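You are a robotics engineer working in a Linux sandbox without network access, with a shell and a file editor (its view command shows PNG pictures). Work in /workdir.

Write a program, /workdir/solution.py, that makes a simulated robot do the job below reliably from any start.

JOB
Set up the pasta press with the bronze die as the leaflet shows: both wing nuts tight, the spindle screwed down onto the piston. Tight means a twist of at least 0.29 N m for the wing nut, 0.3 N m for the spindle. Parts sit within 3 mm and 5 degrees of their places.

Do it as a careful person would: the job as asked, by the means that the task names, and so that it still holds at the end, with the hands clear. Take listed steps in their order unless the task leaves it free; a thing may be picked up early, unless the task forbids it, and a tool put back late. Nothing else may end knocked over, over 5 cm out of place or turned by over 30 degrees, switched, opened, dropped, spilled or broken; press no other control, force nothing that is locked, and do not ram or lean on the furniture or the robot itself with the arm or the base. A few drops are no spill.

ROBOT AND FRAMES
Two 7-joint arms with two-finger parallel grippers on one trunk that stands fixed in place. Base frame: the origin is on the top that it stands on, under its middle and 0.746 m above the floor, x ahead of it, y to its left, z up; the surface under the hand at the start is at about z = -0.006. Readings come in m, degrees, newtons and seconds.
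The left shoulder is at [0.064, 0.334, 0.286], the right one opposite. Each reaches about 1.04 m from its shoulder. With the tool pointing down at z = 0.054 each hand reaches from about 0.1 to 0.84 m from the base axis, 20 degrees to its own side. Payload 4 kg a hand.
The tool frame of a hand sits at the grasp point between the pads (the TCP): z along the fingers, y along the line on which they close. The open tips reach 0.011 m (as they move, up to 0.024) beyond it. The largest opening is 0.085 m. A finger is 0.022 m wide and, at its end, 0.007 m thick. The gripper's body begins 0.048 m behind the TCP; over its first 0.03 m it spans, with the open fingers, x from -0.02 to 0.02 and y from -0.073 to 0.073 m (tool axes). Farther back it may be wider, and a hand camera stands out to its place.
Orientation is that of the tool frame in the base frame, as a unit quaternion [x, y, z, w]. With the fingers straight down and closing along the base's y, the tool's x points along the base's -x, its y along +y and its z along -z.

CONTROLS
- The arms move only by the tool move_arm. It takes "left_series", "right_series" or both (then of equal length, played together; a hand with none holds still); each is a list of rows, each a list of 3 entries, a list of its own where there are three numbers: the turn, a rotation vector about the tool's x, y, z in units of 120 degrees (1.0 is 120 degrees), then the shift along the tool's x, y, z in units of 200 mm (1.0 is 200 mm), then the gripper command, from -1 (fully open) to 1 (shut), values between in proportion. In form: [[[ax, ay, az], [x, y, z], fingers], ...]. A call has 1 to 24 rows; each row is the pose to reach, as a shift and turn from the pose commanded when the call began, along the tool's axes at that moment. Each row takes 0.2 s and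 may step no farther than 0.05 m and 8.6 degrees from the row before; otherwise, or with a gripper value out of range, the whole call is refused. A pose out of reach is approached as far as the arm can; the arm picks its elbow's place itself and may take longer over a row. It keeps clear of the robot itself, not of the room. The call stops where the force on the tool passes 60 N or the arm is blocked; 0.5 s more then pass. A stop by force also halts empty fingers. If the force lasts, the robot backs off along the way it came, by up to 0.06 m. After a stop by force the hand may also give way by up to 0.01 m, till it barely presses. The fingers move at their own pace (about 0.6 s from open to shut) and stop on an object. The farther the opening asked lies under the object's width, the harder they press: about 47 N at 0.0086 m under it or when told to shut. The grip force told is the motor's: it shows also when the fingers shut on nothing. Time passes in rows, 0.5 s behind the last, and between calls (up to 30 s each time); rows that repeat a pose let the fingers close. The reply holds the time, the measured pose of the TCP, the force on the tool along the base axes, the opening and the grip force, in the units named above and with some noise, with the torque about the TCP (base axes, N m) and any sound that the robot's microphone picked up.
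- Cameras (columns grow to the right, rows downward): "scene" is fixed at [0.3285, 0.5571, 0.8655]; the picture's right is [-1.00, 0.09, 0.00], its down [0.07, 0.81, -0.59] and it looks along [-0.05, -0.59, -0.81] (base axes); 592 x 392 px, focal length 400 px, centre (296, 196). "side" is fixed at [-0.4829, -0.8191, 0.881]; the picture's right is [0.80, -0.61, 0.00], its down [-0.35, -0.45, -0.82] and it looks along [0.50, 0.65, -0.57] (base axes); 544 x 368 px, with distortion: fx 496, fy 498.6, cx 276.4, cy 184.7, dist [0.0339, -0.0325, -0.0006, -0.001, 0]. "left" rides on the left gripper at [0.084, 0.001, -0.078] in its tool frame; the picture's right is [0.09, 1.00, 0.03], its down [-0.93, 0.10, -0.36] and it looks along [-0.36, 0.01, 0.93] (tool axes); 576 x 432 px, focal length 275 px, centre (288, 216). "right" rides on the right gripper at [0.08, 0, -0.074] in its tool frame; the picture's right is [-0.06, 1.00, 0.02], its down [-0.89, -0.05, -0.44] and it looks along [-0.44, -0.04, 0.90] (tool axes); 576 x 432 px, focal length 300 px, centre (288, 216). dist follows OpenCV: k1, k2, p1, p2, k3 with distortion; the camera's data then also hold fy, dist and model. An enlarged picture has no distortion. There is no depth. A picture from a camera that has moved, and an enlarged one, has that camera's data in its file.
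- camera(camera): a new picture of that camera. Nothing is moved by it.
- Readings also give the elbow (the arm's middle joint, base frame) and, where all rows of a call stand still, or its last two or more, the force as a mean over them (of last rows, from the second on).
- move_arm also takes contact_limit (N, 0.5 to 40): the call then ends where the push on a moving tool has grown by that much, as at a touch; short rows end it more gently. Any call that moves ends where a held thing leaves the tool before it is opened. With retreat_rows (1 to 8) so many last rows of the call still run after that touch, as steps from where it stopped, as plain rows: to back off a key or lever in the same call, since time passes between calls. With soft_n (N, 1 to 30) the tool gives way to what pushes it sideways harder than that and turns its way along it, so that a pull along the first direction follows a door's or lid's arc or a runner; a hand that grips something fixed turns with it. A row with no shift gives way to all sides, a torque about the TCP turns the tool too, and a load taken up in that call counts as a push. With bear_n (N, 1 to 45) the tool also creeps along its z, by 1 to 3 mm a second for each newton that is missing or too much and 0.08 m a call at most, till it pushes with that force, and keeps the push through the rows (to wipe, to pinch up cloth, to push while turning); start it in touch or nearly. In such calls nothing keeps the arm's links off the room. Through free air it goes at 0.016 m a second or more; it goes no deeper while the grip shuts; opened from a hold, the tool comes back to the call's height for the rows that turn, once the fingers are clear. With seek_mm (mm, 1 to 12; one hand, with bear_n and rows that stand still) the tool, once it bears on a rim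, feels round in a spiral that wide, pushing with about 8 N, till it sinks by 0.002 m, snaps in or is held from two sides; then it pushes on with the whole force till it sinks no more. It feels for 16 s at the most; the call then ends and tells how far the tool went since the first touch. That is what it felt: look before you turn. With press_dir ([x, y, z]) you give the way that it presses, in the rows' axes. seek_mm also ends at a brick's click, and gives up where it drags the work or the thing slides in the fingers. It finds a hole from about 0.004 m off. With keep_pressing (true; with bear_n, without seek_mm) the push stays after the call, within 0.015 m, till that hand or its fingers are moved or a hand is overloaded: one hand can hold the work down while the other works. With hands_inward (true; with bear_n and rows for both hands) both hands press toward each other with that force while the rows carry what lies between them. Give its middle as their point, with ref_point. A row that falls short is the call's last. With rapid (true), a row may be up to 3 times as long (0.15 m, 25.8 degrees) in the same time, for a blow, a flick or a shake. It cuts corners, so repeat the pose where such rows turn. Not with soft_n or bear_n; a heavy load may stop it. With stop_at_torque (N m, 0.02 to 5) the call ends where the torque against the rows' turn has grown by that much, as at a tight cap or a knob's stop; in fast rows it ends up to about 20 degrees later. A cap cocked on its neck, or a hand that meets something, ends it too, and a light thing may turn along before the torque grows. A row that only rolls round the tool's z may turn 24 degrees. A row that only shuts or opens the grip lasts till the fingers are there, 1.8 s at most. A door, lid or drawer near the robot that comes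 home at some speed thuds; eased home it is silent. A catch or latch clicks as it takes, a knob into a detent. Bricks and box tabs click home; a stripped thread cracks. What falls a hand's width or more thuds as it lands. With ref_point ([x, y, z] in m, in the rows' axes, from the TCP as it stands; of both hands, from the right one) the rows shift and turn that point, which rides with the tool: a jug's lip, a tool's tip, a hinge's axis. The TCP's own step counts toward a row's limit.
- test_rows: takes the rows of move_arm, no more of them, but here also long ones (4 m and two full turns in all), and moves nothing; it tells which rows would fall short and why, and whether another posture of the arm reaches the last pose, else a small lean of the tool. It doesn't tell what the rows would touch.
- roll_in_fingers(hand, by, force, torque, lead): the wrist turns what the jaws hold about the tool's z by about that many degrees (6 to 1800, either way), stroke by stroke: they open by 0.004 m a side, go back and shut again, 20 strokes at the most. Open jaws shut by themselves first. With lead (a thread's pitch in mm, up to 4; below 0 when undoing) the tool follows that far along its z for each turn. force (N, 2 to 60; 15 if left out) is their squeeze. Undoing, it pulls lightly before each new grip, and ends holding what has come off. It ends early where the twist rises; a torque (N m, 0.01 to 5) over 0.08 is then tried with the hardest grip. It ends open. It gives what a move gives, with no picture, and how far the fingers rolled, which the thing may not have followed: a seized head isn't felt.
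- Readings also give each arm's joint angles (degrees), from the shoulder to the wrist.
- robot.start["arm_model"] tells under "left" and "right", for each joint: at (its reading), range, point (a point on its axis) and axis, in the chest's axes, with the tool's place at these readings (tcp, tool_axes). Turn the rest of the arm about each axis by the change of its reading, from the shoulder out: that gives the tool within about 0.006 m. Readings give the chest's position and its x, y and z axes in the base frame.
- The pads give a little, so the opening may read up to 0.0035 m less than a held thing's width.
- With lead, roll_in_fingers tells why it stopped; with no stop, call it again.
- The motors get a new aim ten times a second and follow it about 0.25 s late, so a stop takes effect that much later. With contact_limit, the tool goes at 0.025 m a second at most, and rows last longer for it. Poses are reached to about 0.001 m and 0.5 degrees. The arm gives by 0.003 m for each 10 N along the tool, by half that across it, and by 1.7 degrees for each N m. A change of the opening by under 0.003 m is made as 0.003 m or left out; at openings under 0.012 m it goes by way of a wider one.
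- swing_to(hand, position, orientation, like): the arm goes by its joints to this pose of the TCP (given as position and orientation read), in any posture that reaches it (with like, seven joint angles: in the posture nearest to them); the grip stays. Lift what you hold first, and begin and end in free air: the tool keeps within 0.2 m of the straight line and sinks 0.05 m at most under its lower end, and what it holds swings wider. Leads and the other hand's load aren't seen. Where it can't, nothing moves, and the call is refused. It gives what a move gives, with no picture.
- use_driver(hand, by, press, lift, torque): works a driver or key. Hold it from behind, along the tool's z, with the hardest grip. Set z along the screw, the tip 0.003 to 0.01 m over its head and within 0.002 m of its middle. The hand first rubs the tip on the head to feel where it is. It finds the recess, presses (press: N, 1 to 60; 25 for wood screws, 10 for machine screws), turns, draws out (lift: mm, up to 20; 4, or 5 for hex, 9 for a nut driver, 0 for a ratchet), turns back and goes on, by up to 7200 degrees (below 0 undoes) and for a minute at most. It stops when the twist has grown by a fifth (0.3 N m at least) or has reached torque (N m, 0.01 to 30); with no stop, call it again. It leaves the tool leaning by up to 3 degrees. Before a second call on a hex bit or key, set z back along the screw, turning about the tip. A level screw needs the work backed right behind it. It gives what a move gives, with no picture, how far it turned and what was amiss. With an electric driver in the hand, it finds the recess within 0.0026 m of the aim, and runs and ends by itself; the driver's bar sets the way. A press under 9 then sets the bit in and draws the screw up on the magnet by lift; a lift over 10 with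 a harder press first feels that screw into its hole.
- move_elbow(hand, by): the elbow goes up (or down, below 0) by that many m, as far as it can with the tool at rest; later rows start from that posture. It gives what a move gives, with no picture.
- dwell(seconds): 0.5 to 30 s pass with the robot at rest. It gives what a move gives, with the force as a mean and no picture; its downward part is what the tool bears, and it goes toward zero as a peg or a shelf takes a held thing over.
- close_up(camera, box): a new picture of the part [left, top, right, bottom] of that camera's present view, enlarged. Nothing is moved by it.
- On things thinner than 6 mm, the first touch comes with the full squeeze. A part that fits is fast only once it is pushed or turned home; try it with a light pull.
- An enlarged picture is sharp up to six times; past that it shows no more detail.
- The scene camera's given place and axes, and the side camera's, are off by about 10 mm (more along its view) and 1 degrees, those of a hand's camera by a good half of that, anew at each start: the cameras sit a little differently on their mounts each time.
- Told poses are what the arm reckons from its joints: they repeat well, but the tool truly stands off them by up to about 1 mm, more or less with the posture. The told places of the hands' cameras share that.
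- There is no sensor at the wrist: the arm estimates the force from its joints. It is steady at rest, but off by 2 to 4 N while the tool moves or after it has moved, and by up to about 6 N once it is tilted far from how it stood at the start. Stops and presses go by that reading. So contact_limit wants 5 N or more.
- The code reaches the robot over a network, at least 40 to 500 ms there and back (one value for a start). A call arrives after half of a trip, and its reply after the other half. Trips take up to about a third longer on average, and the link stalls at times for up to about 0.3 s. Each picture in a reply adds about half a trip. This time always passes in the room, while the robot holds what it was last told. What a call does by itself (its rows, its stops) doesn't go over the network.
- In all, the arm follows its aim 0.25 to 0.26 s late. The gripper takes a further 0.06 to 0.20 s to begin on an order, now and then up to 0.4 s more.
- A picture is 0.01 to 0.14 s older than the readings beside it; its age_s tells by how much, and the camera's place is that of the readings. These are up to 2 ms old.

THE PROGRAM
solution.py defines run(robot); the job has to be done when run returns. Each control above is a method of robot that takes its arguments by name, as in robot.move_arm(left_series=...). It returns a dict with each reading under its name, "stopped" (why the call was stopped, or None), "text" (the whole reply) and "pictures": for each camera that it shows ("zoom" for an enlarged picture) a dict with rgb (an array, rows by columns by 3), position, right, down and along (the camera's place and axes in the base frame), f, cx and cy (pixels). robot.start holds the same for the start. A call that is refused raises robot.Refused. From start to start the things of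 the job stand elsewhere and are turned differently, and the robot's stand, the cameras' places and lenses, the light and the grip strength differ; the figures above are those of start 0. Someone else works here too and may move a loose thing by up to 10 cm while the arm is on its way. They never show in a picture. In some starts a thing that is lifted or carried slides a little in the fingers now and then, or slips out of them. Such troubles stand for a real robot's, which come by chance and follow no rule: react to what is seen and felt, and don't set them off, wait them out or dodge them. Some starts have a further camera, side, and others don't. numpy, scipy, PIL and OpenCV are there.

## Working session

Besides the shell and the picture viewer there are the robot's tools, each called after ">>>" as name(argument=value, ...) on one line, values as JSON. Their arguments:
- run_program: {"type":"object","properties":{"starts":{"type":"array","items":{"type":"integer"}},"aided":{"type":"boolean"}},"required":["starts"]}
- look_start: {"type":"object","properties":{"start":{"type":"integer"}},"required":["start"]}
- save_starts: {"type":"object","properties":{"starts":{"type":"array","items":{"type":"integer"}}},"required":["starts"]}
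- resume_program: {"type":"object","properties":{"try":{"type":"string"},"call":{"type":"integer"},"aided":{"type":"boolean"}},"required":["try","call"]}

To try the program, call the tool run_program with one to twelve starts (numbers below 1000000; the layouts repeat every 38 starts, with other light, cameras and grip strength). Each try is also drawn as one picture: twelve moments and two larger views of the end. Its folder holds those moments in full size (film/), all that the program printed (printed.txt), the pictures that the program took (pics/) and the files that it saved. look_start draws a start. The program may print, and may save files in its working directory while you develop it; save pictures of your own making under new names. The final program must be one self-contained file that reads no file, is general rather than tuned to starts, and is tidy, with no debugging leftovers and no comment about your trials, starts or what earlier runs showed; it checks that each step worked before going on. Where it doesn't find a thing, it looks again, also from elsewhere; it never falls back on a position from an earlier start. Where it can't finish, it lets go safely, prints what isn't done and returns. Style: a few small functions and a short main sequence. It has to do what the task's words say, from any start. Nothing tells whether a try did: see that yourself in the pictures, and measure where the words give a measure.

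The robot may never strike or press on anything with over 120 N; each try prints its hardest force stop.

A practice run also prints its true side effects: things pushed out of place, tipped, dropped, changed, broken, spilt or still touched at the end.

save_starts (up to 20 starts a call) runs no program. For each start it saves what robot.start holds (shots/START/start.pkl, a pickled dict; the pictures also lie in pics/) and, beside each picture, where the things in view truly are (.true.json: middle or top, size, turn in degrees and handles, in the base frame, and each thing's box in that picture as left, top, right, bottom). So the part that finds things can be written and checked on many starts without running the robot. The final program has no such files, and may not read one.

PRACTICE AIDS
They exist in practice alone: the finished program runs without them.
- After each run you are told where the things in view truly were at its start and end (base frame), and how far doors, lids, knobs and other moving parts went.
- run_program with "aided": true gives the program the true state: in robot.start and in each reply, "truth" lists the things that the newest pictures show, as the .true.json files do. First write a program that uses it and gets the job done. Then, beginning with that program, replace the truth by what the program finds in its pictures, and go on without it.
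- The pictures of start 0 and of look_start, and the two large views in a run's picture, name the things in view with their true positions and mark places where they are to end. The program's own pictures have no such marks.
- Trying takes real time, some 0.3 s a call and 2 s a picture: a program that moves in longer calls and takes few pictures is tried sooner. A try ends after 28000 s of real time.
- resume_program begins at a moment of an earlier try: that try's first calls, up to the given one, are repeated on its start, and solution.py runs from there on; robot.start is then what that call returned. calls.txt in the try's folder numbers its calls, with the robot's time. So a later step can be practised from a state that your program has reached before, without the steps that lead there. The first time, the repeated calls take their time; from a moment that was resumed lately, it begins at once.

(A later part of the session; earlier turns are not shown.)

```bash
cd /workdir && cat src/a_head.py src/b_shapes.py src/c_vision.py
```

```text
"""Sets up the pasta press: die, barrel, piston, yoke, two wing nuts, spindle.

Things are found by matching the edges of simple shape models in the pictures of the hand
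cameras, which are first calibrated on the press's stand. Poses are 4 x 4 matrices in the
base frame. Lengths are in metres and angles in degrees; shapes are given in millimetres.
"""
import contextlib
import functools
import itertools
from dataclasses import dataclass, field, replace

import cv2
import numpy as np
from numpy.linalg import inv, norm
from scipy.spatial import ConvexHull
from scipy.spatial.transform import Rotation

MM = 0.001
BOTH = (1, -1)


class Trouble(Exception):
    """A step did not work."""


# ---------------------------------------------------------------- poses

def shift(x=0.0, y=0.0, z=0.0):
    pose = np.eye(4)
    pose[:3, 3] = x, y, z
    return pose


def turn(axes, *angles):
    """Turns about the named axes, each carried along by the turns before it."""
    pose = np.eye(4)
    for axis, angle in zip(axes, np.radians(angles)):
        i, j = {"x": (1, 2), "y": (2, 0), "z": (0, 1)}[axis]
        cos, sin = np.cos(angle), np.sin(angle)
        pose[:, [i, j]] = pose[:, [i, j]] @ [[cos, -sin], [sin, cos]]
    return pose


def make_pose(position, rotation):
    pose = shift(*position)
    pose[:3, :3] = rotation.as_matrix()
    return pose


def from_vector(vector):
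    return make_pose(vector[:3], Rotation.from_rotvec(vector[3:], degrees=True))


def to_vector(pose):
    return np.r_[pose[:3, 3], Rotation.from_matrix(pose[:3, :3]).as_rotvec(degrees=True)]


def apply(pose, points):
    return np.asarray(points) @ pose[:3, :3].T + pose[:3, 3]


def apart(a, b):
    return norm(a[:3, 3] - b[:3, 3])


def tilt(pose):
    return np.degrees(np.arccos(np.clip(pose[2, 2], -1, 1)))


def pointing_down(point, yaw, pitch=0.0):
    return shift(*point) @ turn("zy", yaw, 180 + pitch)


def stride(start, end, step=0.035, angle=8.0):
    """How many rows the way from start to end takes."""
    way = to_vector(inv(start) @ end)
    return max(norm(way[:3]) / step, norm(way[3:]) / angle)


def line(start, end, step=0.04, angle=8.4):
    """Evenly spaced poses after start, up to end."""
    way, count = to_vector(inv(start) @ end), int(stride(start, end, step, angle)) + 1
    return [start @ from_vector(way * k / count) for k in range(1, count + 1)]


# ---------------------------------------------------------------- shapes

# A colour is a range of hues and a range of saturations.
BRASS, BRONZE, WOOD = (27, 65, 0.25, 1), (15, 62, 0.25, 1), (5, 35, 0.2, 1)
PAINT, GREY = (-55, 32, 0.17, 1), (-180, 180, 0, 0.2)


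@dataclass(eq=False)
class Solid:
    """A profile of (radius, height) pairs swept round a rectangle with these half sides."""
    profile: list
    core: tuple = (0, 0)
    at: tuple = (0, 0, 0)
    lean: float = 0
    colour: tuple = None
    hole: bool = False

    def __post_init__(self):
        self.radii, self.levels = np.transpose(self.profile).astype(float)
        self.frame = shift(*self.at) @ turn("y", self.lean)

    def distance(self, points):
        points = apply(inv(self.frame), points)
        x, y = abs(points[..., 0]) - self.core[0], abs(points[..., 1]) - self.core[1]
        z = points[..., 2]
        side = np.hypot(np.maximum(x, 0), np.maximum(y, 0)) + np.minimum(np.maximum(x, y), 0)
        side -= np.interp(z, self.levels, self.radii)
        ends = np.maximum(self.levels[0] - z, z - self.levels[-1])
        return np.where(ends < 0.1, side, np.inf) if self.hole else np.maximum(side, ends)

    def ring(self, radius, level):
        """Short strokes (pairs of points) round the solid at one level."""
        angles = (np.arange(129) + 0.5) * np.pi / 64
        circle = np.c_[np.cos(angles), np.sin(angles)]
        outline = radius * circle + self.core * np.sign(circle)
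        arc = np.r_[0, np.cumsum(norm(np.diff(outline, axis=0), axis=1))]
        stops = np.linspace(0, arc[-1], 4 * int(1.2 * arc[-1] ** 0.5), endpoint=False)[:, None] + [0, 0.1]
        return np.dstack([*(np.interp(stops, arc, side) for side in outline.T), np.full(stops.shape, level)])

    def rims(self):
        return apply(self.frame, np.vstack([self.ring(*corner) for corner in self.profile]))

    def edges(self, eye):
        """The rims, and the flanks that a round solid shows to the eye."""
        x, y, _ = apply(inv(self.frame), eye)
        strokes = [self.rims]
        for (radius, low), (_, high) in itertools.pairwise(self.profile):
            if self.hole or any(self.core) or high - low < 4 or np.hypot(x, y) <= radius:
                continue
            for angle in np.arctan2(y, x) + np.arccos(radius / np.hypot(x, y)) * np.array([1, -1]):
                heights = np.arange(low + 1.5, high - 1, 2.5)[:, None, None] + [[0], [0.1]]
                foot = radius * np.array([np.cos(angle), np.sin(angle), 0])
                strokes.append(apply(self.frame, foot + heights * [0, 0, 1]))
        return np.vstack(strokes)


class Ball(Solid):
    def distance(self, points):
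        return norm(points - self.at, axis=-1) - self.radii[0]

    def edges(self, eye):
        facing = Rotation.align_vectors([eye - self.at], [[0, 0, 1]])[0]
        return apply(make_pose(self.at, facing), self.ring(*self.profile[0]))


class Plate(Solid):
    """A convex outline of (x, z) corners, as thick as the core is wide."""

    def sides(self):
        return ConvexHull(self.profile).equations.T

    def distance(self, points):
        return np.maximum((points[..., ::2] @ self.sides[:2] + self.sides[2]).max(axis=-1), abs(points[..., 1]) - self.core[1])

    def rims(self):
        corners = np.arange(len(self.profile))
        stops = np.arange(0.1, len(corners), 0.2)[:, None] + [0, 0.01]
        x, z = (np.interp(stops, corners, side, period=len(corners)) for side in (self.radii, self.levels))
        return np.vstack([np.dstack([x, np.full(x.shape, s * self.core[1]), z]) for s in BOTH])


def box(half_x, half_y, low, high, corner=0.5, **options):
    return Solid([(corner, low), (corner, high)], (half_x - corner, half_y - corner), **options)


def rod(radius, *levels, **options):
    return Solid([(radius, level) for level in levels], **options)


DIE = [(24.2, 0), (25, 0.8), (25, 13.2), (24.2, 14)]
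WING = [(7, 2), (14, 6), (20.4, 13.5), (20.4, 21.3), (15.2, 22.5), (7, 11.5)]
SHAPES = {
    "stand": [box(84, 48, 0, 7, 10), box(70, 38, 44, 56, 8, colour=PAINT),
              Solid([(21, 44), (21, 51), (25.5, 51), (25.5, 54.5), (26.6, 56)], hole=True),
              *(Solid([(4, 56), (4, 152), (3, 153.5)], at=(56 * s, 0, 0)) for s in BOTH),
              *(rod(7, 7, 8, at=(72 * s, 36 * t, 0)) for s in BOTH for t in BOTH)],
    "bronze die": [Solid(DIE, colour=BRONZE)],
    "steel die": [Solid(DIE, colour=GREY)],
    "barrel": [Solid([(30, 0), (30, 12), (27, 15), (27, 70), (28, 71), (28, 76)], colour=BRASS),
               Solid([(23.4, 51), (23.4, 74.7), (24.7, 76)], hole=True), Solid([(26.8, 0), (25.5, 1.5), (25.5, 9)], hole=True)],
    "piston": [Solid([(22.3, 0), (23.3, 1), (23.3, 11), (22.3, 12)], colour=GREY), Solid([(7, 12), (7, 34.5), (5.5, 36)])],
    "yoke": [box(68, 22, 0, 12, 9, colour=PAINT), Solid([(15, 12), (15, 29), (14, 30)], colour=BRASS),
             rod(8, 0, 30, hole=True), *(rod(4.3, 0, 12, at=(56 * s, 0, 0), hole=True) for s in BOTH)],
    "wing nut": [Solid([(8.5, 0), (8.5, 11.2), (7.8, 12)], colour=BRONZE), rod(4.3, 0, 12, hole=True),
                 *(Plate(np.array(WING) * (s, 1), (0, 1.7), colour=BRONZE) for s in BOTH)],
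    "spindle": [Solid([(5.5, 0), (7.5, 2), (7.5, 70)], colour=GREY),
                Solid([(11.7, 70), (13, 71.3), (13, 88.7), (11.7, 90)], colour=BRASS),
                rod(4.5, -37, 37, at=(0, 0, 80), lean=90),
                *(Ball([(7, 0)], at=(42 * s, 0, 80)) for s in BOTH)],
    "block": [box(95, 32, 0, 34, 3, colour=WOOD)],
    "table": [box(900, 900, -50, 0), box(50, 900, 0, 900, at=(490, 0, 0)), box(900, 50, 0, 900, at=(0, 710, 0)),
              box(100, 250, 0, 210, at=(380, -560, 0))],
    "trunk": [rod(54, 0, 35, 70), box(74, 27, 70, 107, 5),
              *(rod(50, *range(0, 700, 50), at=(60, 330 * s, 0)) for s in BOTH)],
    "leaflet": [box(141, 200, -2, 0, at=(66, 0, 125), lean=-62),
                box(33, 56, -10, 0, at=(21, -95, 40), lean=-62, colour=PAINT)],
}


@dataclass(eq=False)
class Thing:
    """A shape of some size at some pose."""
    name: str
    pose: np.ndarray = field(default_factory=shift)
    size: float = 1.0
    solids: list = None

    def __post_init__(self):
        self.solids = self.solids or SHAPES[self.name]

    @property
    def frame(self):
        """Takes the shape's millimetres to the base frame."""
        return self.pose @ np.diag([self.size * MM] * 3 + [1])

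    @property
    def is_round(self):
        return not any(any(solid.core + solid.at) for solid in self.solids)

    def spot(self, x=0, y=0, z=0):
        return self.pose @ shift(*np.array([x, y, z]) * self.size * MM)

    def at(self, pose):
        return replace(self, pose=pose)

    def points(self):
        return apply(self.frame, np.vstack([solid.rims[:, 0] for solid in self.solids]))

    def middle(self):
        points = self.points()
        return (points.min(axis=0) + points.max(axis=0)) / 2

    def distance(self, points):
        points = apply(inv(self.frame), points)
        body = np.min([solid.distance(points) for solid in self.solids if not solid.hole], axis=0)
        holes = [-solid.distance(points) for solid in self.solids if solid.hole]
        return np.max([body, *holes], axis=0) * self.size * MM

    def edges(self, eye, others=()):
        """The strokes along the edges that the eye can see past the thing itself and the others."""
        strokes = apply(self.frame, np.vstack([s.edges(apply(inv(self.frame), eye)) for s in self.solids]))
        lengths = np.geomspace(5e-4, min(0.15, 0.6 * norm(eye - strokes.mean(axis=(0, 1)))), 50)
        for thing in (self, *others):
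            sight = eye - strokes[:, :1]
            rays = strokes[:, :1] + sight / norm(sight, axis=2, keepdims=True) * lengths[:, None]
            strokes = strokes[(thing.distance(rays) > -0.1 * MM).all(axis=1)]
        return strokes


def gap(thing, others):
    """The least distance between a thing and any of the others."""
    points, least = thing.points(), 1.0
    for other in others:
        distance = other.distance(points).min()
        least = min(least, distance, thing.distance(other.points()).min() if distance < 0.04 else 1.0)
    return least


# ---------------------------------------------------------------- vision

FRAME = np.array([576, 432])

# How well a thing's edges must agree with the pictures for it to count as seen, and as surely seen.
SEEN, SURE = 0.55, 0.72
FEWEST_STROKES = 90
SMALL_SPINS, ALL_SPINS = (0, 9, -9), range(0, 180, 12)


def edge_field(image):
    """The edges of an image as complex numbers: twice their angle, with a strength of 0 to 1."""
    slope = (cv2.Sobel(image, -1, 1, 0) + 1j * cv2.Sobel(image, -1, 0, 1)) / 8
    edges = -(slope ** 2).mean(axis=2)
    return edges * (1 / (abs(edges) + (0.012 * (image.mean(axis=2) + 40)) ** 2))


def sample(image, pixels, outside=0.0):
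    return cv2.remap(image, pixels.astype(np.float32), None, cv2.INTER_LINEAR, borderValue=[outside] * 3)


def has_colour(image, colour):
    hue, saturation, _ = cv2.split(cv2.cvtColor(image, cv2.COLOR_RGB2HSV))
    hue = (hue + 180) % 360 - 180
    return (colour[0] <= hue) & (hue <= colour[1]) & (colour[2] <= saturation) & (saturation <= colour[3])


def directions(strokes):
    """The directions of strokes in their first two coordinates, as complex numbers."""
    along = (strokes[:, 1, :2] - strokes[:, 0, :2]) @ [1, 1j]
    return along / (abs(along) + 1e-12)


def told_pose(data):
    return make_pose(data["position"], Rotation.from_matrix(np.c_[data["right"], data["down"], data["along"]]))


class Picture:
    """A picture from a hand's camera."""

    def __init__(self, data, arm):
        self.arm, self.hand, self.told = arm, arm.hand, arm.offset @ told_pose(data)
        self.focal, self.centre = data["f"], np.array([data["cx"], data["cy"]]) - 0.5
        self.image = cv2.GaussianBlur(data["rgb"].astype(np.float32) + 1, (0, 0), 0.9)

    @property
    def camera(self):
        return self.told @ self.arm.camera_error

    def project(self, points):
        points = apply(inv(self.camera), points)
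        return self.centre + self.focal * points[..., :2] / np.maximum(points[..., 2:], 0.01)

    def scenery(self):
        """The image without its colour cast, and with the fingers blanked out."""
        image = self.image / np.median(self.image / self.image.mean(axis=2, keepdims=True), axis=(0, 1))
        for solid in self.hand.solids[-8:]:
            corners = self.project(apply(self.hand.frame, solid.rims[:, 0]))
            cv2.fillConvexPoly(image, cv2.convexHull(corners.astype(np.int32)), [np.nan] * 3)
        return image


class Map:
    """The pictures laid onto level planes, in which things are sought by their shape from above."""

    def __init__(self, pictures, middle, reach, cell):
        self.pictures, self.cell, self.floor = pictures, cell, middle[2]
        sides = [centre + np.arange(-half, half, cell) for centre, half in zip(middle, reach)]
        self.grid = np.dstack(np.meshgrid(*sides, self.floor))
        self.layers = {}
        self.on_table = (cv2.blur(self.layer(0, GREY), [round(0.25 / cell)] * 2) > 0.4) & (self.grid[..., 0] > 0)

    def layer(self, level, colour):
        """The mean edges, or the mean share of a colour, so many double cells over the floor."""
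        total, count = 0, 0
        for picture in self.pictures:
            image = sample(picture.scenery, picture.project(self.grid + [0, 0, 2 * level * self.cell]), np.nan)
            edges = edge_field(image)
            seen = np.isfinite(edges)
            total = total + np.where(seen, has_colour(np.nan_to_num(image), colour) if colour else edges, 0)
            count = count + seen
        return (total / np.maximum(count, 1)).astype(np.float32 if colour else np.complex64)

    def gather(self, cells, points, colour=None):
        """For each point of a shape, what the layers hold there when the shape is put at each of the cells."""
        for x, y, z in np.rint(points / self.cell / [1, 1, 2]).astype(int):
            if (z, colour) not in self.layers:
                self.layers[z, colour] = self.layer(z, colour)
            yield self.layers[z, colour].take(cells + y * self.grid.shape[1] + x, mode="clip")

    def covered(self, things):
        mask = np.zeros(self.grid.shape[:2], np.uint8)
        for thing in things:
            corners = (thing.points() - self.grid[0, 0])[:, :2] / self.cell
            cv2.fillConvexPoly(mask, cv2.convexHull(corners.astype(np.int32)), 1)
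        return mask > 0

    def find(self, thing, poses, others=(), support=None):
        """Tries the poses all over the table or the support, clear of the others; gives the best score and the thing as found."""
        grid = self.grid.reshape(-1, 3)
        free = np.flatnonzero((self.covered([support]) if support else self.on_table) & ~self.covered(others))
        best = 0.0, thing
        for face, yaws in poses:
            shape = thing.at(face)
            strokes = shape.edges(np.array([0, 0, 3.0]))
            strokes = strokes[np.ptp(strokes[..., 2], axis=1) < 0.9 * norm(np.ptp(strokes, axis=1), axis=1)]
            strokes = strokes[::len(strokes) // 150 + 1]
            patches = colour_patches(shape)
            for yaw in yaws:
                spin = turn("z", yaw)
                cells, shares = free, np.ones(len(free))
                for colour, points in patches.items():
                    shares = shares * (sum(self.gather(cells, apply(spin, points), colour)) / len(points)) ** (1 / len(patches))
                    cells, shares = cells[shares > 0.4], shares[shares > 0.4]
                turned = apply(spin, strokes)
                wanted = directions(turned).conj().astype(np.complex64) ** 2
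                scores = shares ** 0.5 * sum(map(np.multiply, self.gather(cells, turned[:, 0]), wanted)).real / len(turned)
                if scores.max(initial=0) > best[0]:
                    best = scores.max(), thing.at(shift(*grid[cells[scores.argmax()]]) @ spin @ face)
        return best


def colour_patches(thing):
    """For each colour of a thing, a dozen points that show it from above."""
    low, high = thing.points().min(axis=0), thing.points().max(axis=0)
    places = np.random.default_rng(0).uniform(low, high, (500, 1, 3)) * [1, 1, 0]
    columns = places + np.linspace(high[2], low[2], 60)[:, None] * [0, 0, 1]
    inside = thing.distance(columns) < -MM
    tops = columns[np.arange(len(columns)), inside.argmax(axis=1)][inside.any(axis=1)]
    patches = {}
    for colour in (BRASS, BRONZE, PAINT, WOOD, GREY):
        within = [s.distance(apply(inv(thing.frame), tops)) < 0 for s in thing.solids if s.colour == colour]
        if np.any(within):
            patches[colour] = tops[np.any(within, axis=0)][:12]
    return patches


class Outline:
    """The edges of a thing that one picture should show."""

    def __init__(self, thing, picture, others):
        strokes = thing.edges(picture.camera[:3, 3], [picture.hand, *others])
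        strokes = strokes[(abs(picture.project(strokes[:, 0]) - FRAME / 2) < FRAME / 2 - 4).all(axis=1)]
        self.thing, self.picture, self.strokes = thing, picture, apply(inv(thing.frame), strokes)
        self.zoom = picture.focal / apart(thing.pose, picture.camera)
        self.along = directions(picture.project(strokes))
        self.across = np.c_[self.along.imag, -self.along.real]

    def pixels(self):
        return self.picture.project(apply(self.thing.frame, self.strokes[:, 0]))

    def support(self, slides, blur=0.7):
        """How well the picture's edges run along each stroke (columns) for each slide of it (rows)."""
        edges = edge_field(self.picture.image)
        edges = cv2.GaussianBlur(np.dstack([edges.real, edges.imag]), (0, 0), blur)
        return (sample(edges, self.pixels() + slides * self.zoom) @ [1, 1j] * self.along.conj() ** 2).real

    def agreement(self):
        return self.support(np.linspace(-0.6, 0.6, 7)[:, None, None] * MM * self.across).max(axis=0).mean()

    def rough_misses(self, slack):
        """The misses across the edges, and their weights, from the best slide of the whole outline."""
        slides = np.array(list(itertools.product(np.linspace(-slack, slack, 31), repeat=2)))
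        best = slides[self.support(slides[:, None], max(0.7, slack * self.zoom / 25)).sum(axis=1).argmax()]
        return self.across @ best * self.zoom, np.ones(len(self.across))

    def fine_misses(self, spread):
        """The misses across the edges, and their weights, from the sharp changes near each stroke."""
        spread = max(spread * self.zoom, 0.7)
        steps = np.arange(-int(6 * spread) - 4, int(6 * spread) + 5) / 2
        cuts = sample(self.picture.image, self.pixels()[:, None] + self.across[:, None] * steps[:, None])
        change = norm(cuts[:, 2:] - cuts[:, :-2], axis=2) / (cuts.mean(axis=(1, 2))[:, None] + 40)
        before, peak, after = change[:, :-2], change[:, 1:-1], change[:, 2:]
        places = steps[2:-2] + 0.25 * np.clip((after - before) / np.maximum(2 * peak - before - after, 1e-6), -1, 1)
        weights = ((peak >= before) & (peak > after)) * peak ** 3 / (peak ** 2 + 0.036 ** 2)
        weights = weights * np.exp(-0.5 * (places / spread) ** 2)
        total = weights.sum(axis=1) + 1e-9
        return (weights * places).sum(axis=1) / total, total / (total + 0.03)


def fit(thing, pictures, freedom, slack, others=(), pivot=None):
    """Moves a thing onto its edges in the pictures and tells how well they agree, from 0 to 1.

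    freedom: how far it may shift (3) and turn (3) in the pivot's axes, how much its size may change,
    and how far the camera may shift (3) and turn (3) on its mount. slack: how far off it may be.
    """
    freedom = np.r_[freedom, np.zeros(13 - len(freedom))]
    free, arm = np.flatnonzero(freedom), pictures[0].arm
    pose, size, camera_error = thing.pose, thing.size, arm.camera_error
    pivot = shift(*pose[:3, 3]) if pivot is None else pivot

    def adopt(values):
        change = np.zeros(13)
        change[free] = values * freedom[free]
        thing.pose, thing.size = pivot @ from_vector(change[:6]) @ inv(pivot) @ pose, size + change[6]
        arm.camera_error = camera_error @ from_vector(change[7:])
        return np.concatenate([(o.pixels() * o.across).sum(axis=1) for o in outlines])

    values, unit = np.zeros(len(free)), np.eye(len(free))
    for spreads in ([0], [1.5, 1.5, 1, 1, 0.7, 0.7], [0.5] * 4 + [0.3] * 6):
        outlines = [o for o in (Outline(thing, p, others) for p in pictures) if len(o.strokes) > FEWEST_STROKES]
        if not outlines:
            return 0.0
        for spread in np.array(spreads) * MM:
            misses, weights = np.hstack([o.fine_misses(spread) if spread else o.rough_misses(slack) for o in outlines])
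            noise = np.concatenate([np.full(len(o.strokes), 2 * np.hypot(o.zoom * (spread or MM), 0.7)) for o in outlines])
            weights = np.sqrt(weights) / noise
            here = adopt(values)
            slopes = np.transpose([(adopt(values + 1e-3 * axis) - here) / 1e-3 * weights for axis in unit])
            values += np.linalg.lstsq(np.r_[slopes, unit], np.r_[misses * weights, -values], rcond=None)[0]
            adopt(values)
    return float(np.mean([o.agreement() for o in outlines]))


def recognise(thing, pictures, freedom, slack, others=(), pivot=None, spins=SMALL_SPINS):
    """Notes the exact pose of a thing that is about where it should be, if perhaps spun; gives the agreement, or 0."""
    pivot = shift(*thing.middle()) if pivot is None else pivot
    if thing.is_round and tilt(inv(pivot) @ thing.pose) < 20:
        spins, freedom = [0], freedom[:5]
    start, best = thing.pose, SEEN
    for spin, nod in itertools.product(spins, (0, 5, -5) if freedom[4] > 1 else [0]):
        guess = thing.at(pivot @ turn("y", nod) @ inv(pivot) @ start @ turn("z", spin))
        if (agreement := fit(guess, pictures, freedom, slack, others, pivot)) > best + 0.02:
            thing.pose, best = guess.pose, agreement
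    return best if best > SEEN else 0.0
```

```bash
cd /workdir && cat src/d_arm.py src/e_bench.py
```

```text
# ---------------------------------------------------------------- arms

SHOULDER = np.array([0.06, 0.33, 0.286])
UPPER_ARM, FOREARM, WRIST = 0.4208, 0.3143, 0.3095
LEAST_ANGLES, MOST_ANGLES = np.array([[0, 0, 0, 15, 0, 10, 0], [120, 120, 0, 142, 90, 113, 160]])
FULLY_OPEN = 0.085
TOUCH = 8
PLAY = np.array([0.6 * MM] * 3 + [0.3] * 3)


def finger_reach(opening):
    """How far the fingertips stand out beyond the TCP."""
    return np.sqrt(0.05715 ** 2 - (opening / 2 - 0.0062) ** 2) - 0.0328


@functools.cache
def hand_shape(opening):
    half, tip = opening / 2 / MM, finger_reach(opening) / MM
    solids = [box(20, 44, -90, -48, 5), rod(40, -125, -105, -85), rod(47, *range(-365, -120, 30)),
              box(20, 20, -104, -62, 5, at=(83, 0, 0)), box(25, 45, -155, -120, 5, at=(57, 0, 0)),
              box(12, 18, -102, -62, 3, at=(-45, 0, 0))]
    for s in BOTH:
        solids += [box(11, 3.3, tip - 38, tip, at=(0, s * (half + 3.3), 0)),
                   box(8, 3.3, tip - 42, tip - 6, at=(0, s * (half + 9.6), 0)),
                   box(18, 17, -60, tip - 40, 3, at=(0, s * (half + 17), 0)),
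                   box(18, 12, -100, tip - 58, 3, at=(0, s * (50 + 0.28 * half), 0))]
    return Thing("hand", solids=solids)


class Arm:
    """One arm with its camera.

    load is the thing in its fingers, at its pose in the tool frame. offset makes its poses agree with the other arm's.
    """

    def __init__(self, robot, side):
        self.robot, self.side, self.sign = robot, side, 1 if side == "left" else -1
        self.reply, self.grip, self.load = robot.start, FULLY_OPEN, None
        self.shoulder, self.offset = SHOULDER * [1, self.sign, 1], np.eye(4)
        data = robot.start["pictures"][side]
        self.mount, self.focal = inv(self.pose) @ told_pose(data), data["f"]
        self.camera_error, self.last_aim, self.caution = np.eye(4), self.pose, {}

    def reading(self, name):
        return np.array(self.reply[f"{self.side}_{name}"])

    @property
    def pose(self):
        return self.offset @ make_pose(self.reading("position"), Rotation.from_quat(self.reading("orientation")))

    @property
    def aim(self):
        """The commanded pose, from which rows count: it lies within the motors' play of the measured one."""
        return self.pose @ from_vector(np.clip(to_vector(inv(self.pose) @ self.last_aim), -PLAY, PLAY))

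    @property
    def opening(self):
        return float(self.reading("gripper_width"))

    @property
    def hand(self):
        return hand_shape(self.opening).at(self.pose)

    @property
    def carried(self):
        return self.load.at(self.pose @ self.load.pose)

    def polar(self, pose):
        """A pose as the wrist's heading, reach and height, the tool's lean, and its roll from the heading."""
        x, y, z = apply(pose, [0, 0, -WRIST]) - self.shoulder
        heading = np.degrees(np.arctan2(y, x))
        relative = turn("xz", 180, -heading) @ pose
        return np.r_[heading, np.hypot(x, y), z, Rotation.from_matrix(relative[:3, :3]).as_euler("XYZ", degrees=True)]

    def from_polar(self, heading, reach, height, *angles):
        wrist = shift(*self.shoulder) @ turn("z", heading) @ shift(reach, 0, height)
        return wrist @ turn("xxyz", 180, *angles) @ shift(z=WRIST)

    def roll(self, pose):
        return self.polar(pose)[5]

    def joints_for(self, pose):
        """Roughly the joint angles that reach a pose with the elbow up."""
        heading, reach, height, *_ = self.polar(pose)
        cosine = (reach ** 2 + height ** 2 - UPPER_ARM ** 2 - FOREARM ** 2) / (2 * UPPER_ARM * FOREARM)
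        bend = np.arccos(np.clip(cosine, -1, 1))
        lean = np.arctan2(reach, height) - np.arctan2(FOREARM * np.sin(bend), UPPER_ARM + FOREARM * np.cos(bend))
        lean, bend = np.degrees([lean, bend])
        hand = turn("yz", -lean - bend, -heading) @ pose
        swivel, roll = self.sign * np.degrees(np.arctan2([hand[1, 2], -hand[2, 1]], [hand[0, 2], hand[2, 0]]))
        return np.array([-self.sign * heading, lean, 0, bend, swivel, tilt(hand), roll])

    def reaches(self, pose):
        _, reach, _, _, _, roll = self.polar(pose)
        joints = abs(self.joints_for(pose))
        return reach > 0.15 and abs(roll) < 160 and all(LEAST_ANGLES <= joints) and all(joints <= MOST_ANGLES)

    def eased(self, pose, level):
        """An upright pose at that level which is near the given one and well within reach."""
        heading, reach, _, _, _, roll = self.polar(pose)
        return self.from_polar(*np.clip([heading, reach], [-55, 0.3], [55, 0.5]), level + WRIST - SHOULDER[2], 0, 0, 0.8 * roll)

    def arc(self, *stops):
        """Poses that lead from stop to stop round the shoulder and never roll the wrist through its limit."""
        path = []
        for first, last in itertools.pairwise(map(self.polar, stops)):
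            samples = [self.from_polar(*values) for values in np.linspace(first, last, 21)]
            count = 20 * max(stride(a, b) for a, b in itertools.pairwise(samples))
            path += [self.from_polar(*values) for values in np.linspace(first, last, int(count) + 2)[1:]]
        return path

    def ways(self, goal):
        """Ways to a goal, each as rise, passage and descent: first direct ones, then such as lead through easy poses."""
        for most_rise, level in itertools.product((0.4, 0.1, 0.01), np.arange(0.06, 0.42, 0.03)):
            up, down = (shift(z=np.clip(level - pose[2, 3], 0, most_rise)) @ pose for pose in (self.pose, goal))
            between = [self.eased(pose, level) for pose in (up, down) if most_rise < 0.4]
            yield self.arc(self.pose, up), self.arc(up, *between, down), self.arc(down, goal)

    def rows(self, poses):
        ways = [to_vector(inv(self.aim) @ pose) for pose in poses]
        for before, way in itertools.pairwise(ways):
            if norm(way[3:] - before[3:]) > 180:
                way[3:] *= 1 - 360 / norm(way[3:])
        fingers = float(np.clip(1 - 2 * self.grip / FULLY_OPEN, -1, 1))
        return {f"{self.side}_series": [[list(way[3:] / 120), list(way[:3] / 0.2), fingers] for way in ways]}

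    def can_follow(self, path):
        chosen = np.linspace(len(path) - 1, 0, 24).astype(int)[::-1]
        return "short" not in self.robot.test_rows(**self.rows([path[k] for k in chosen]))["text"]

    def run(self, poses, **options):
        """Takes the TCP through the poses, a row for each; gives the reason if it was stopped."""
        while poses:
            poses = line(self.aim, poses[0]) + poses[1:]
            batch, poses = poses[:24], poses[24:]
            self.reply = self.robot.move_arm(**self.rows(batch), **options)
            reason = self.reply["stopped"] or (apart(self.pose, batch[-1]) > 0.05 and "out of reach")
            self.last_aim = self.pose if reason else batch[-1]
            if reason:
                return reason
        return None

    def go(self, poses, **options):
        """Runs through the poses and makes sure of the last. An arm that has once bumped feels its way from then on."""
        for way in (poses + poses[-1:], poses[-1:], poses[-1:]):
            if reason := self.run(way, **(self.caution | options)):
                if "passed its limit" in reason:
                    self.caution = {"contact_limit": 20}
                raise Trouble(f"the {self.side} arm stopped: {reason}")
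            if apart(self.pose, poses[-1]) < 1.1 * MM:
                return
        if apart(self.pose, poses[-1]) > 3 * MM:
            raise Trouble(f"the {self.side} arm fell short")

        self.grip = opening
        self.run([self.aim] * 2)

    def swing(self, pose):
        """Goes to the pose in the posture that joints_for assumes."""
        orientation = Rotation.from_matrix(pose[:3, :3]).as_quat()
        with contextlib.suppress(self.robot.Refused):
            self.reply = self.robot.swing_to(hand=self.side, position=list(pose[:3, 3]), orientation=list(orientation),
                                             like=list(self.joints_for(pose)))
            self.last_aim = self.pose

    def twist(self, angle, step, pivot=shift(), **options):
        """Turns the hand clockwise, a step in each row, about the z axis of a pivot in the tool frame."""
        angles = np.linspace(0, angle, int(abs(angle) / step) + 2)[1:]
        return self.run([self.aim @ pivot @ turn("z", a) @ inv(pivot) for a in angles], **options)

    def viewpoint(self, target, distance, yaw, pitch):
        """The tool pose that has the target in the middle of the picture."""
        return pointing_down(target, yaw * self.sign, pitch) @ shift(*-apply(self.mount, [0, 0, distance]))

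    def look(self, target=None, width=None):
        """A whole picture, or one that is about so wide round a target."""
        if width is None:
            return Picture(self.robot.camera(camera=self.side)["pictures"][self.side], self)
        x, y, depth = apply(inv(self.pose @ self.mount @ self.camera_error), target)
        half = FRAME / 2 * np.clip(width * self.focal / depth / FRAME[0], 1 / 6, 1)
        middle = np.clip(FRAME / 2 + self.focal * np.array([x, y]) / depth, half, FRAME - half)
        reply = self.robot.close_up(camera=self.side, box=np.r_[middle - half, middle + half].tolist())
        return Picture(reply["pictures"]["zoom"], self)

    def sight(self, thing):
        return self.look(thing.middle(), 2.7 * norm(thing.points() - thing.middle(), axis=1).max() + 0.03)


# ---------------------------------------------------------------- the bench

HALF_ROUND, ALL_ROUND = range(0, 180, 4), range(0, 360, 6)

# The distances, yaws and pitches from which each camera looks at the stand.
STAND_VIEWS = [(0.32, 0, 30), (0.34, 20, -20), (0.27, 60, 0), (0.34, 135, -20), (0.3, 150, 20), (0.27, 195, 0), (0.27, 260, 0)]

# The tilts at which a thing may rest, each with the turns that are worth trying.
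FACES = {
    "stand": {0: HALF_ROUND},
    "leaflet": {0: range(-24, 25, 2)},
    "block": {0: HALF_ROUND},
    "barrel": {0: [0]},
    "yoke": {0: HALF_ROUND},
    "bronze die": {0: [0]},
    "spindle": {0: HALF_ROUND, 85.5: ALL_ROUND},
    "piston": {0: [0]},
    "steel die": {0: [0]},
    "wing nut": {0: HALF_ROUND},
}

# The further tilts at which it may come to rest after a fall.
FALLEN = {"barrel": [92], "yoke": [90, 112], "wing nut": [90], "spindle": [180]}

# The level of the flat top on which another thing may lie.
TOPS = {"block": 34, "stand": 56, "barrel": 76, "yoke": 12}


def resting_tilts(thing):
    return [*FACES[thing.name], *FALLEN.get(thing.name, [])]


def resting(thing, angle):
    """The pose of a thing that lies on the ground at that tilt."""
    points = thing.at(turn("x", angle)).points()
    return shift(y=-points[:, 1].mean(), z=-points[:, 2].min()) @ turn("x", angle) if angle else shift()


def faces(thing, fallen=False):
    """The poses in which a thing may rest, with their turns."""
    more = itertools.product(FALLEN.get(thing.name, []) if fallen else [], np.reshape(ALL_ROUND, (6, -1)))
    return [(resting(thing, angle), yaws) for angle, yaws in [*FACES[thing.name].items(), *more]]


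class Bench:
    """The two arms, and what they have seen of the things on the table."""

    def __init__(self, robot):
        self.arms = [Arm(robot, "left"), Arm(robot, "right")]
        self.stand = Thing("stand", shift(0.3, -0.1) @ turn("z", 90))
        self.fixed, self.built, self.loose = [], [], []

    @property
    def table(self):
        """The table top with the walls and stores round it; the stand is bolted square to it."""
        return Thing("table", self.stand.pose @ turn("z", -90))

    def others(self, thing=None):
        return [other for other in self.fixed + self.built + self.loose if other is not thing]

    def partner(self, arm):
        return self.arms[arm is self.arms[0]]

    def arms_for(self, point):
        """Both arms, first the one that reaches the point with more ease."""
        return sorted(self.arms, key=lambda arm: abs(norm((point - arm.shoulder)[:2]) - 0.35))

    def obstacles(self, thing=None):
        return [self.table, Thing("trunk"), *self.others(thing)]

    def rest(self, arm):
        return pointing_down([0.38, self.stand.pose[1, 3] + 0.46 * arm.sign, 0.38], 90 * arm.sign)

    def park(self, arm):
        if apart(arm.pose, self.rest(arm)) > 0.02:
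            self.fly(arm, self.rest(arm))
            arm.swing(self.rest(arm))

    def risk(self, bodies, passage, descent):
        """How much room the bodies lack, summed over a passage; endless if they would touch something."""
        total = 0.0
        for count, pose in enumerate(passage + descent):
            room = min(gap(body.at(pose @ body.pose), self.obstacles()) for body in bodies)
            if room < 0.5 * MM:
                return np.inf
            total += max(0.02 - room, 0) if count < len(passage) else 0
        return total

    def clear_ways(self, arm, goal, bodies):
        """The ways to a goal that have ample room, lowest first; then the tighter ones."""
        tight = []
        for rise, passage, descent in arm.ways(goal):
            risk = self.risk(bodies, passage, descent) if all(map(arm.reaches, passage[2:-2])) else np.inf
            if risk == 0:
                yield rise, passage + descent
            elif risk < np.inf:
                tight.append((risk, rise, passage + descent))
        yield from (way[1:] for way in sorted(tight, key=lambda way: way[0]))

    def fly(self, arm, goal, opening=FULLY_OPEN):
        """Takes the hand to the goal; empty fingers go to that opening once they are up."""
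        bodies = [hand_shape(arm.opening), arm.load] if arm.load else [hand_shape(opening)]
        for rise, onward in self.clear_ways(arm, goal, bodies):
            if arm.can_follow(rise + onward):
                if arm.load or arm.grip == opening:
                    return arm.go(rise + onward)
                arm.go(rise)
                arm.set_grip(opening)
                return arm.go(onward)
        self.unwind(arm)
        raise Trouble(f"the {arm.side} arm finds no clear way")

    def unwind(self, arm):
        """Lifts the hand into free air, and there brings the arm back into its usual posture."""
        arm.run(line(arm.pose, shift(z=0.38 - arm.pose[2, 3]) @ arm.pose), contact_limit=20)
        if arm.pose[2, 3] > 0.28:
            arm.swing(arm.eased(arm.pose, 0.38))

    def travel(self, arm, goal, opening=FULLY_OPEN):
        self.park(self.partner(arm))
        self.fly(arm, goal, opening)

    def can_follow(self, arm, *stops):
        self.park(self.partner(arm))
        return arm.can_follow(arm.arc(arm.pose, *stops))

    def view(self, arms, target, distance, yaw, pitch, width=None):
        """A picture of the target, from as near to the wished direction as one of the arms can get."""
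        changes = sorted(itertools.product(range(-180, 180, 20), range(-30, 31, 10)), key=norm)
        for arm, (more_yaw, more_pitch) in itertools.product(arms, changes):
            pose = arm.viewpoint(target, distance, yaw + more_yaw, pitch + more_pitch)
            if arm.reaches(pose) and gap(arm.hand.at(pose), self.obstacles()) > 0.03 and self.can_follow(arm, pose):
                self.travel(arm, pose)
                return arm.look(target, width)
        raise Trouble("there is no way to look")

    def find_stand(self):
        """Finds the stand, which also gives the parts' size, and calibrates both cameras on it."""
        pictures = [self.view(self.arms, [x, 0, 0], 0.5, 0, 20) for x in (0.4, 0.2)]
        _, self.stand = Map(pictures, self.stand.pose[:3, 3], (0.22, 0.45), 0.003).find(self.stand, faces(self.stand))
        self.fixed = [self.stand]
        for arm, size_freedom in zip(self.arms, (0.03, 0)):
            pictures = [p for p in pictures if p.arm is arm]
            pictures += [self.view([arm], self.stand.spot(z=85)[:3, 3], *view, 0.26) for view in STAND_VIEWS]
            seen = self.stand if size_freedom else self.stand.at(self.stand.pose)
            for slack in (0.018, 0.008, 0.004):
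                agreement = fit(seen, pictures, [0.02, 0.02, 0.01, 0, 0, 5, size_freedom] + [0.005] * 3 + [0.6] * 3, slack)
            if agreement < SURE:
                raise Trouble("the stand was not found")
            correction = shift(*(self.stand.pose - seen.pose)[:3, 3])
            arm.offset, arm.last_aim = correction @ arm.offset, correction @ arm.last_aim

    def survey(self):
        """A map of the whole table."""
        middle = self.stand.pose[:3, 3]
        pictures = [self.view([arm], middle + [x, y * arm.sign, 0], 0.48, yaw, pitch) for arm in self.arms[::-1]
                    for x, y, yaw, pitch in [(-0.12, 0.1, 0, 25), (0.1, 0.1, 0, 10), (0.12, 0.33, 30, 15), (-0.08, 0.33, 40, 30)]]
        return Map(pictures, middle, (0.36, 0.6), 0.002)

    def take_stock(self):
        """Finds the leaflet, which leans behind the stand, and then the things round it."""
        table = self.survey()
        sheets = [Thing("leaflet", size=size) for size in np.arange(0.93, 1.18, 0.03)]
        foreground = Thing("foreground", self.table.pose, solids=[box(400, 900, 0, 1, at=(-290, 0, 0))])
        self.fixed = [self.stand, max((table.find(s, faces(s), [foreground]) for s in sheets), key=lambda f: f[0])[1]]
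        for name in ("block", "barrel", "yoke", "bronze die", "spindle", "piston", "steel die"):
            thing = Thing(name, size=self.stand.size)
            self.loose.append(table.find(thing, faces(thing), self.others())[1])

    def named(self, name):
        return [thing for thing in self.loose if thing.name == name]

    def close_views(self, point, reach):
        """A map of the table round a point."""
        middle = np.r_[point[:2], self.stand.pose[2, 3]]
        pictures = [self.view(self.arms_for(point), middle + [0, 0, 0.02], 0.35, yaw, pitch, 2.7 * reach) for yaw, pitch in [(10, 30), (150, 10)]]
        return Map(pictures, middle, (reach, reach), reach / 110)

    def refit(self, thing, pictures, lean, slack=0.005, rise=0.003, spins=SMALL_SPINS):
        """Tells whether a thing is about where it should be; if so, notes its exact pose."""
        lean = 4 if tilt(thing.pose) > 20 else lean
        return recognise(thing, pictures, [0.004, 0.004, rise, lean, lean, 6], slack, self.others(thing), spins=spins)

    def refit_along(self, thing, pictures, rises):
        """Tells whether a thing is where it should be, if perhaps higher or lower; if so, notes its exact pose."""
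        start, sightings = thing.pose, [(0, thing.pose)]
        for rise in rises:
            thing.pose = shift(z=rise) @ start
            sightings.append((self.refit(thing, pictures, 3), thing.pose))
        agreement, thing.pose = max(sightings, key=lambda sighting: sighting[0])
        return agreement > 0

    def guesses(self, near, thing, supports):
        """The best find in a map for each way in which a thing may lie on the table or on one of the supports."""
        for face, yaws in faces(thing, fallen=True):
            yield near.find(thing, [(face, yaws)], self.others(thing))
            for support in supports:
                top = support.spot(z=TOPS[support.name])[2, 3]
                higher = [other for other in self.others(thing) if other.pose[2, 3] > top - 3 * MM]
                yield near.find(thing, [(shift(z=top - near.floor) @ face, yaws)], higher, support)

    def find_in(self, near, thing, supports=()):
        """Seeks a thing in a map from close by; if it is there, notes its pose."""
        finds = self.guesses(near, thing, [*self.named("block"), *supports])
        best = 0, thing.pose
        for score, found in sorted(finds, key=lambda find: -find[0]):
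            if score > max(best[0], 0.15):
                thing.pose = found.pose
                agreement = (self.refit(thing, near.pictures, 0, 0.003, 0.001)
                             or 0.8 * self.refit(thing, [near.pictures[-1].arm.sight(thing)], 0, 0.003, 0.001))
                best = max(best, (score * agreement ** 2, thing.pose), key=lambda sighting: sighting[0])
        thing.pose = best[1]
        return best[0] > 0

    def locate(self, thing):
        """Finds a thing near where it was last seen, or else anywhere on the table or on the press."""
        near = self.close_views(thing.middle(), 0.17)
        if self.find_in(near, thing) or self.refit(thing, near.pictures, 3):
            return
        table, ruled_out = self.survey(), []
        for _ in range(4):
            _, guess = table.find(thing, faces(thing, fallen=True), self.others(thing) + ruled_out)
            if self.find_in(self.close_views(guess.middle(), 0.12), thing):
                return
            ruled_out.append(Thing("ruled out", shift(*guess.middle()), solids=[rod(80, 0, 1)]))
        near, press = self.close_views(self.stand.middle(), 0.15), [part for part in [self.stand, *self.built] if part.name in TOPS]
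        if not (self.find_in(near, thing, press) or self.refit_along(thing, near.pictures, np.arange(-0.048, 0, 0.008))):
            raise Trouble(f"the {thing.name} was not found")

    def find_nuts(self):
        block, = self.named("block")
        near = self.close_views(block.middle(), 0.12)
        for _ in BOTH:
            nut = Thing("wing nut", block.pose, block.size)
            if not self.find_in(near, nut):
                self.locate(nut)
            self.loose.append(nut)
```

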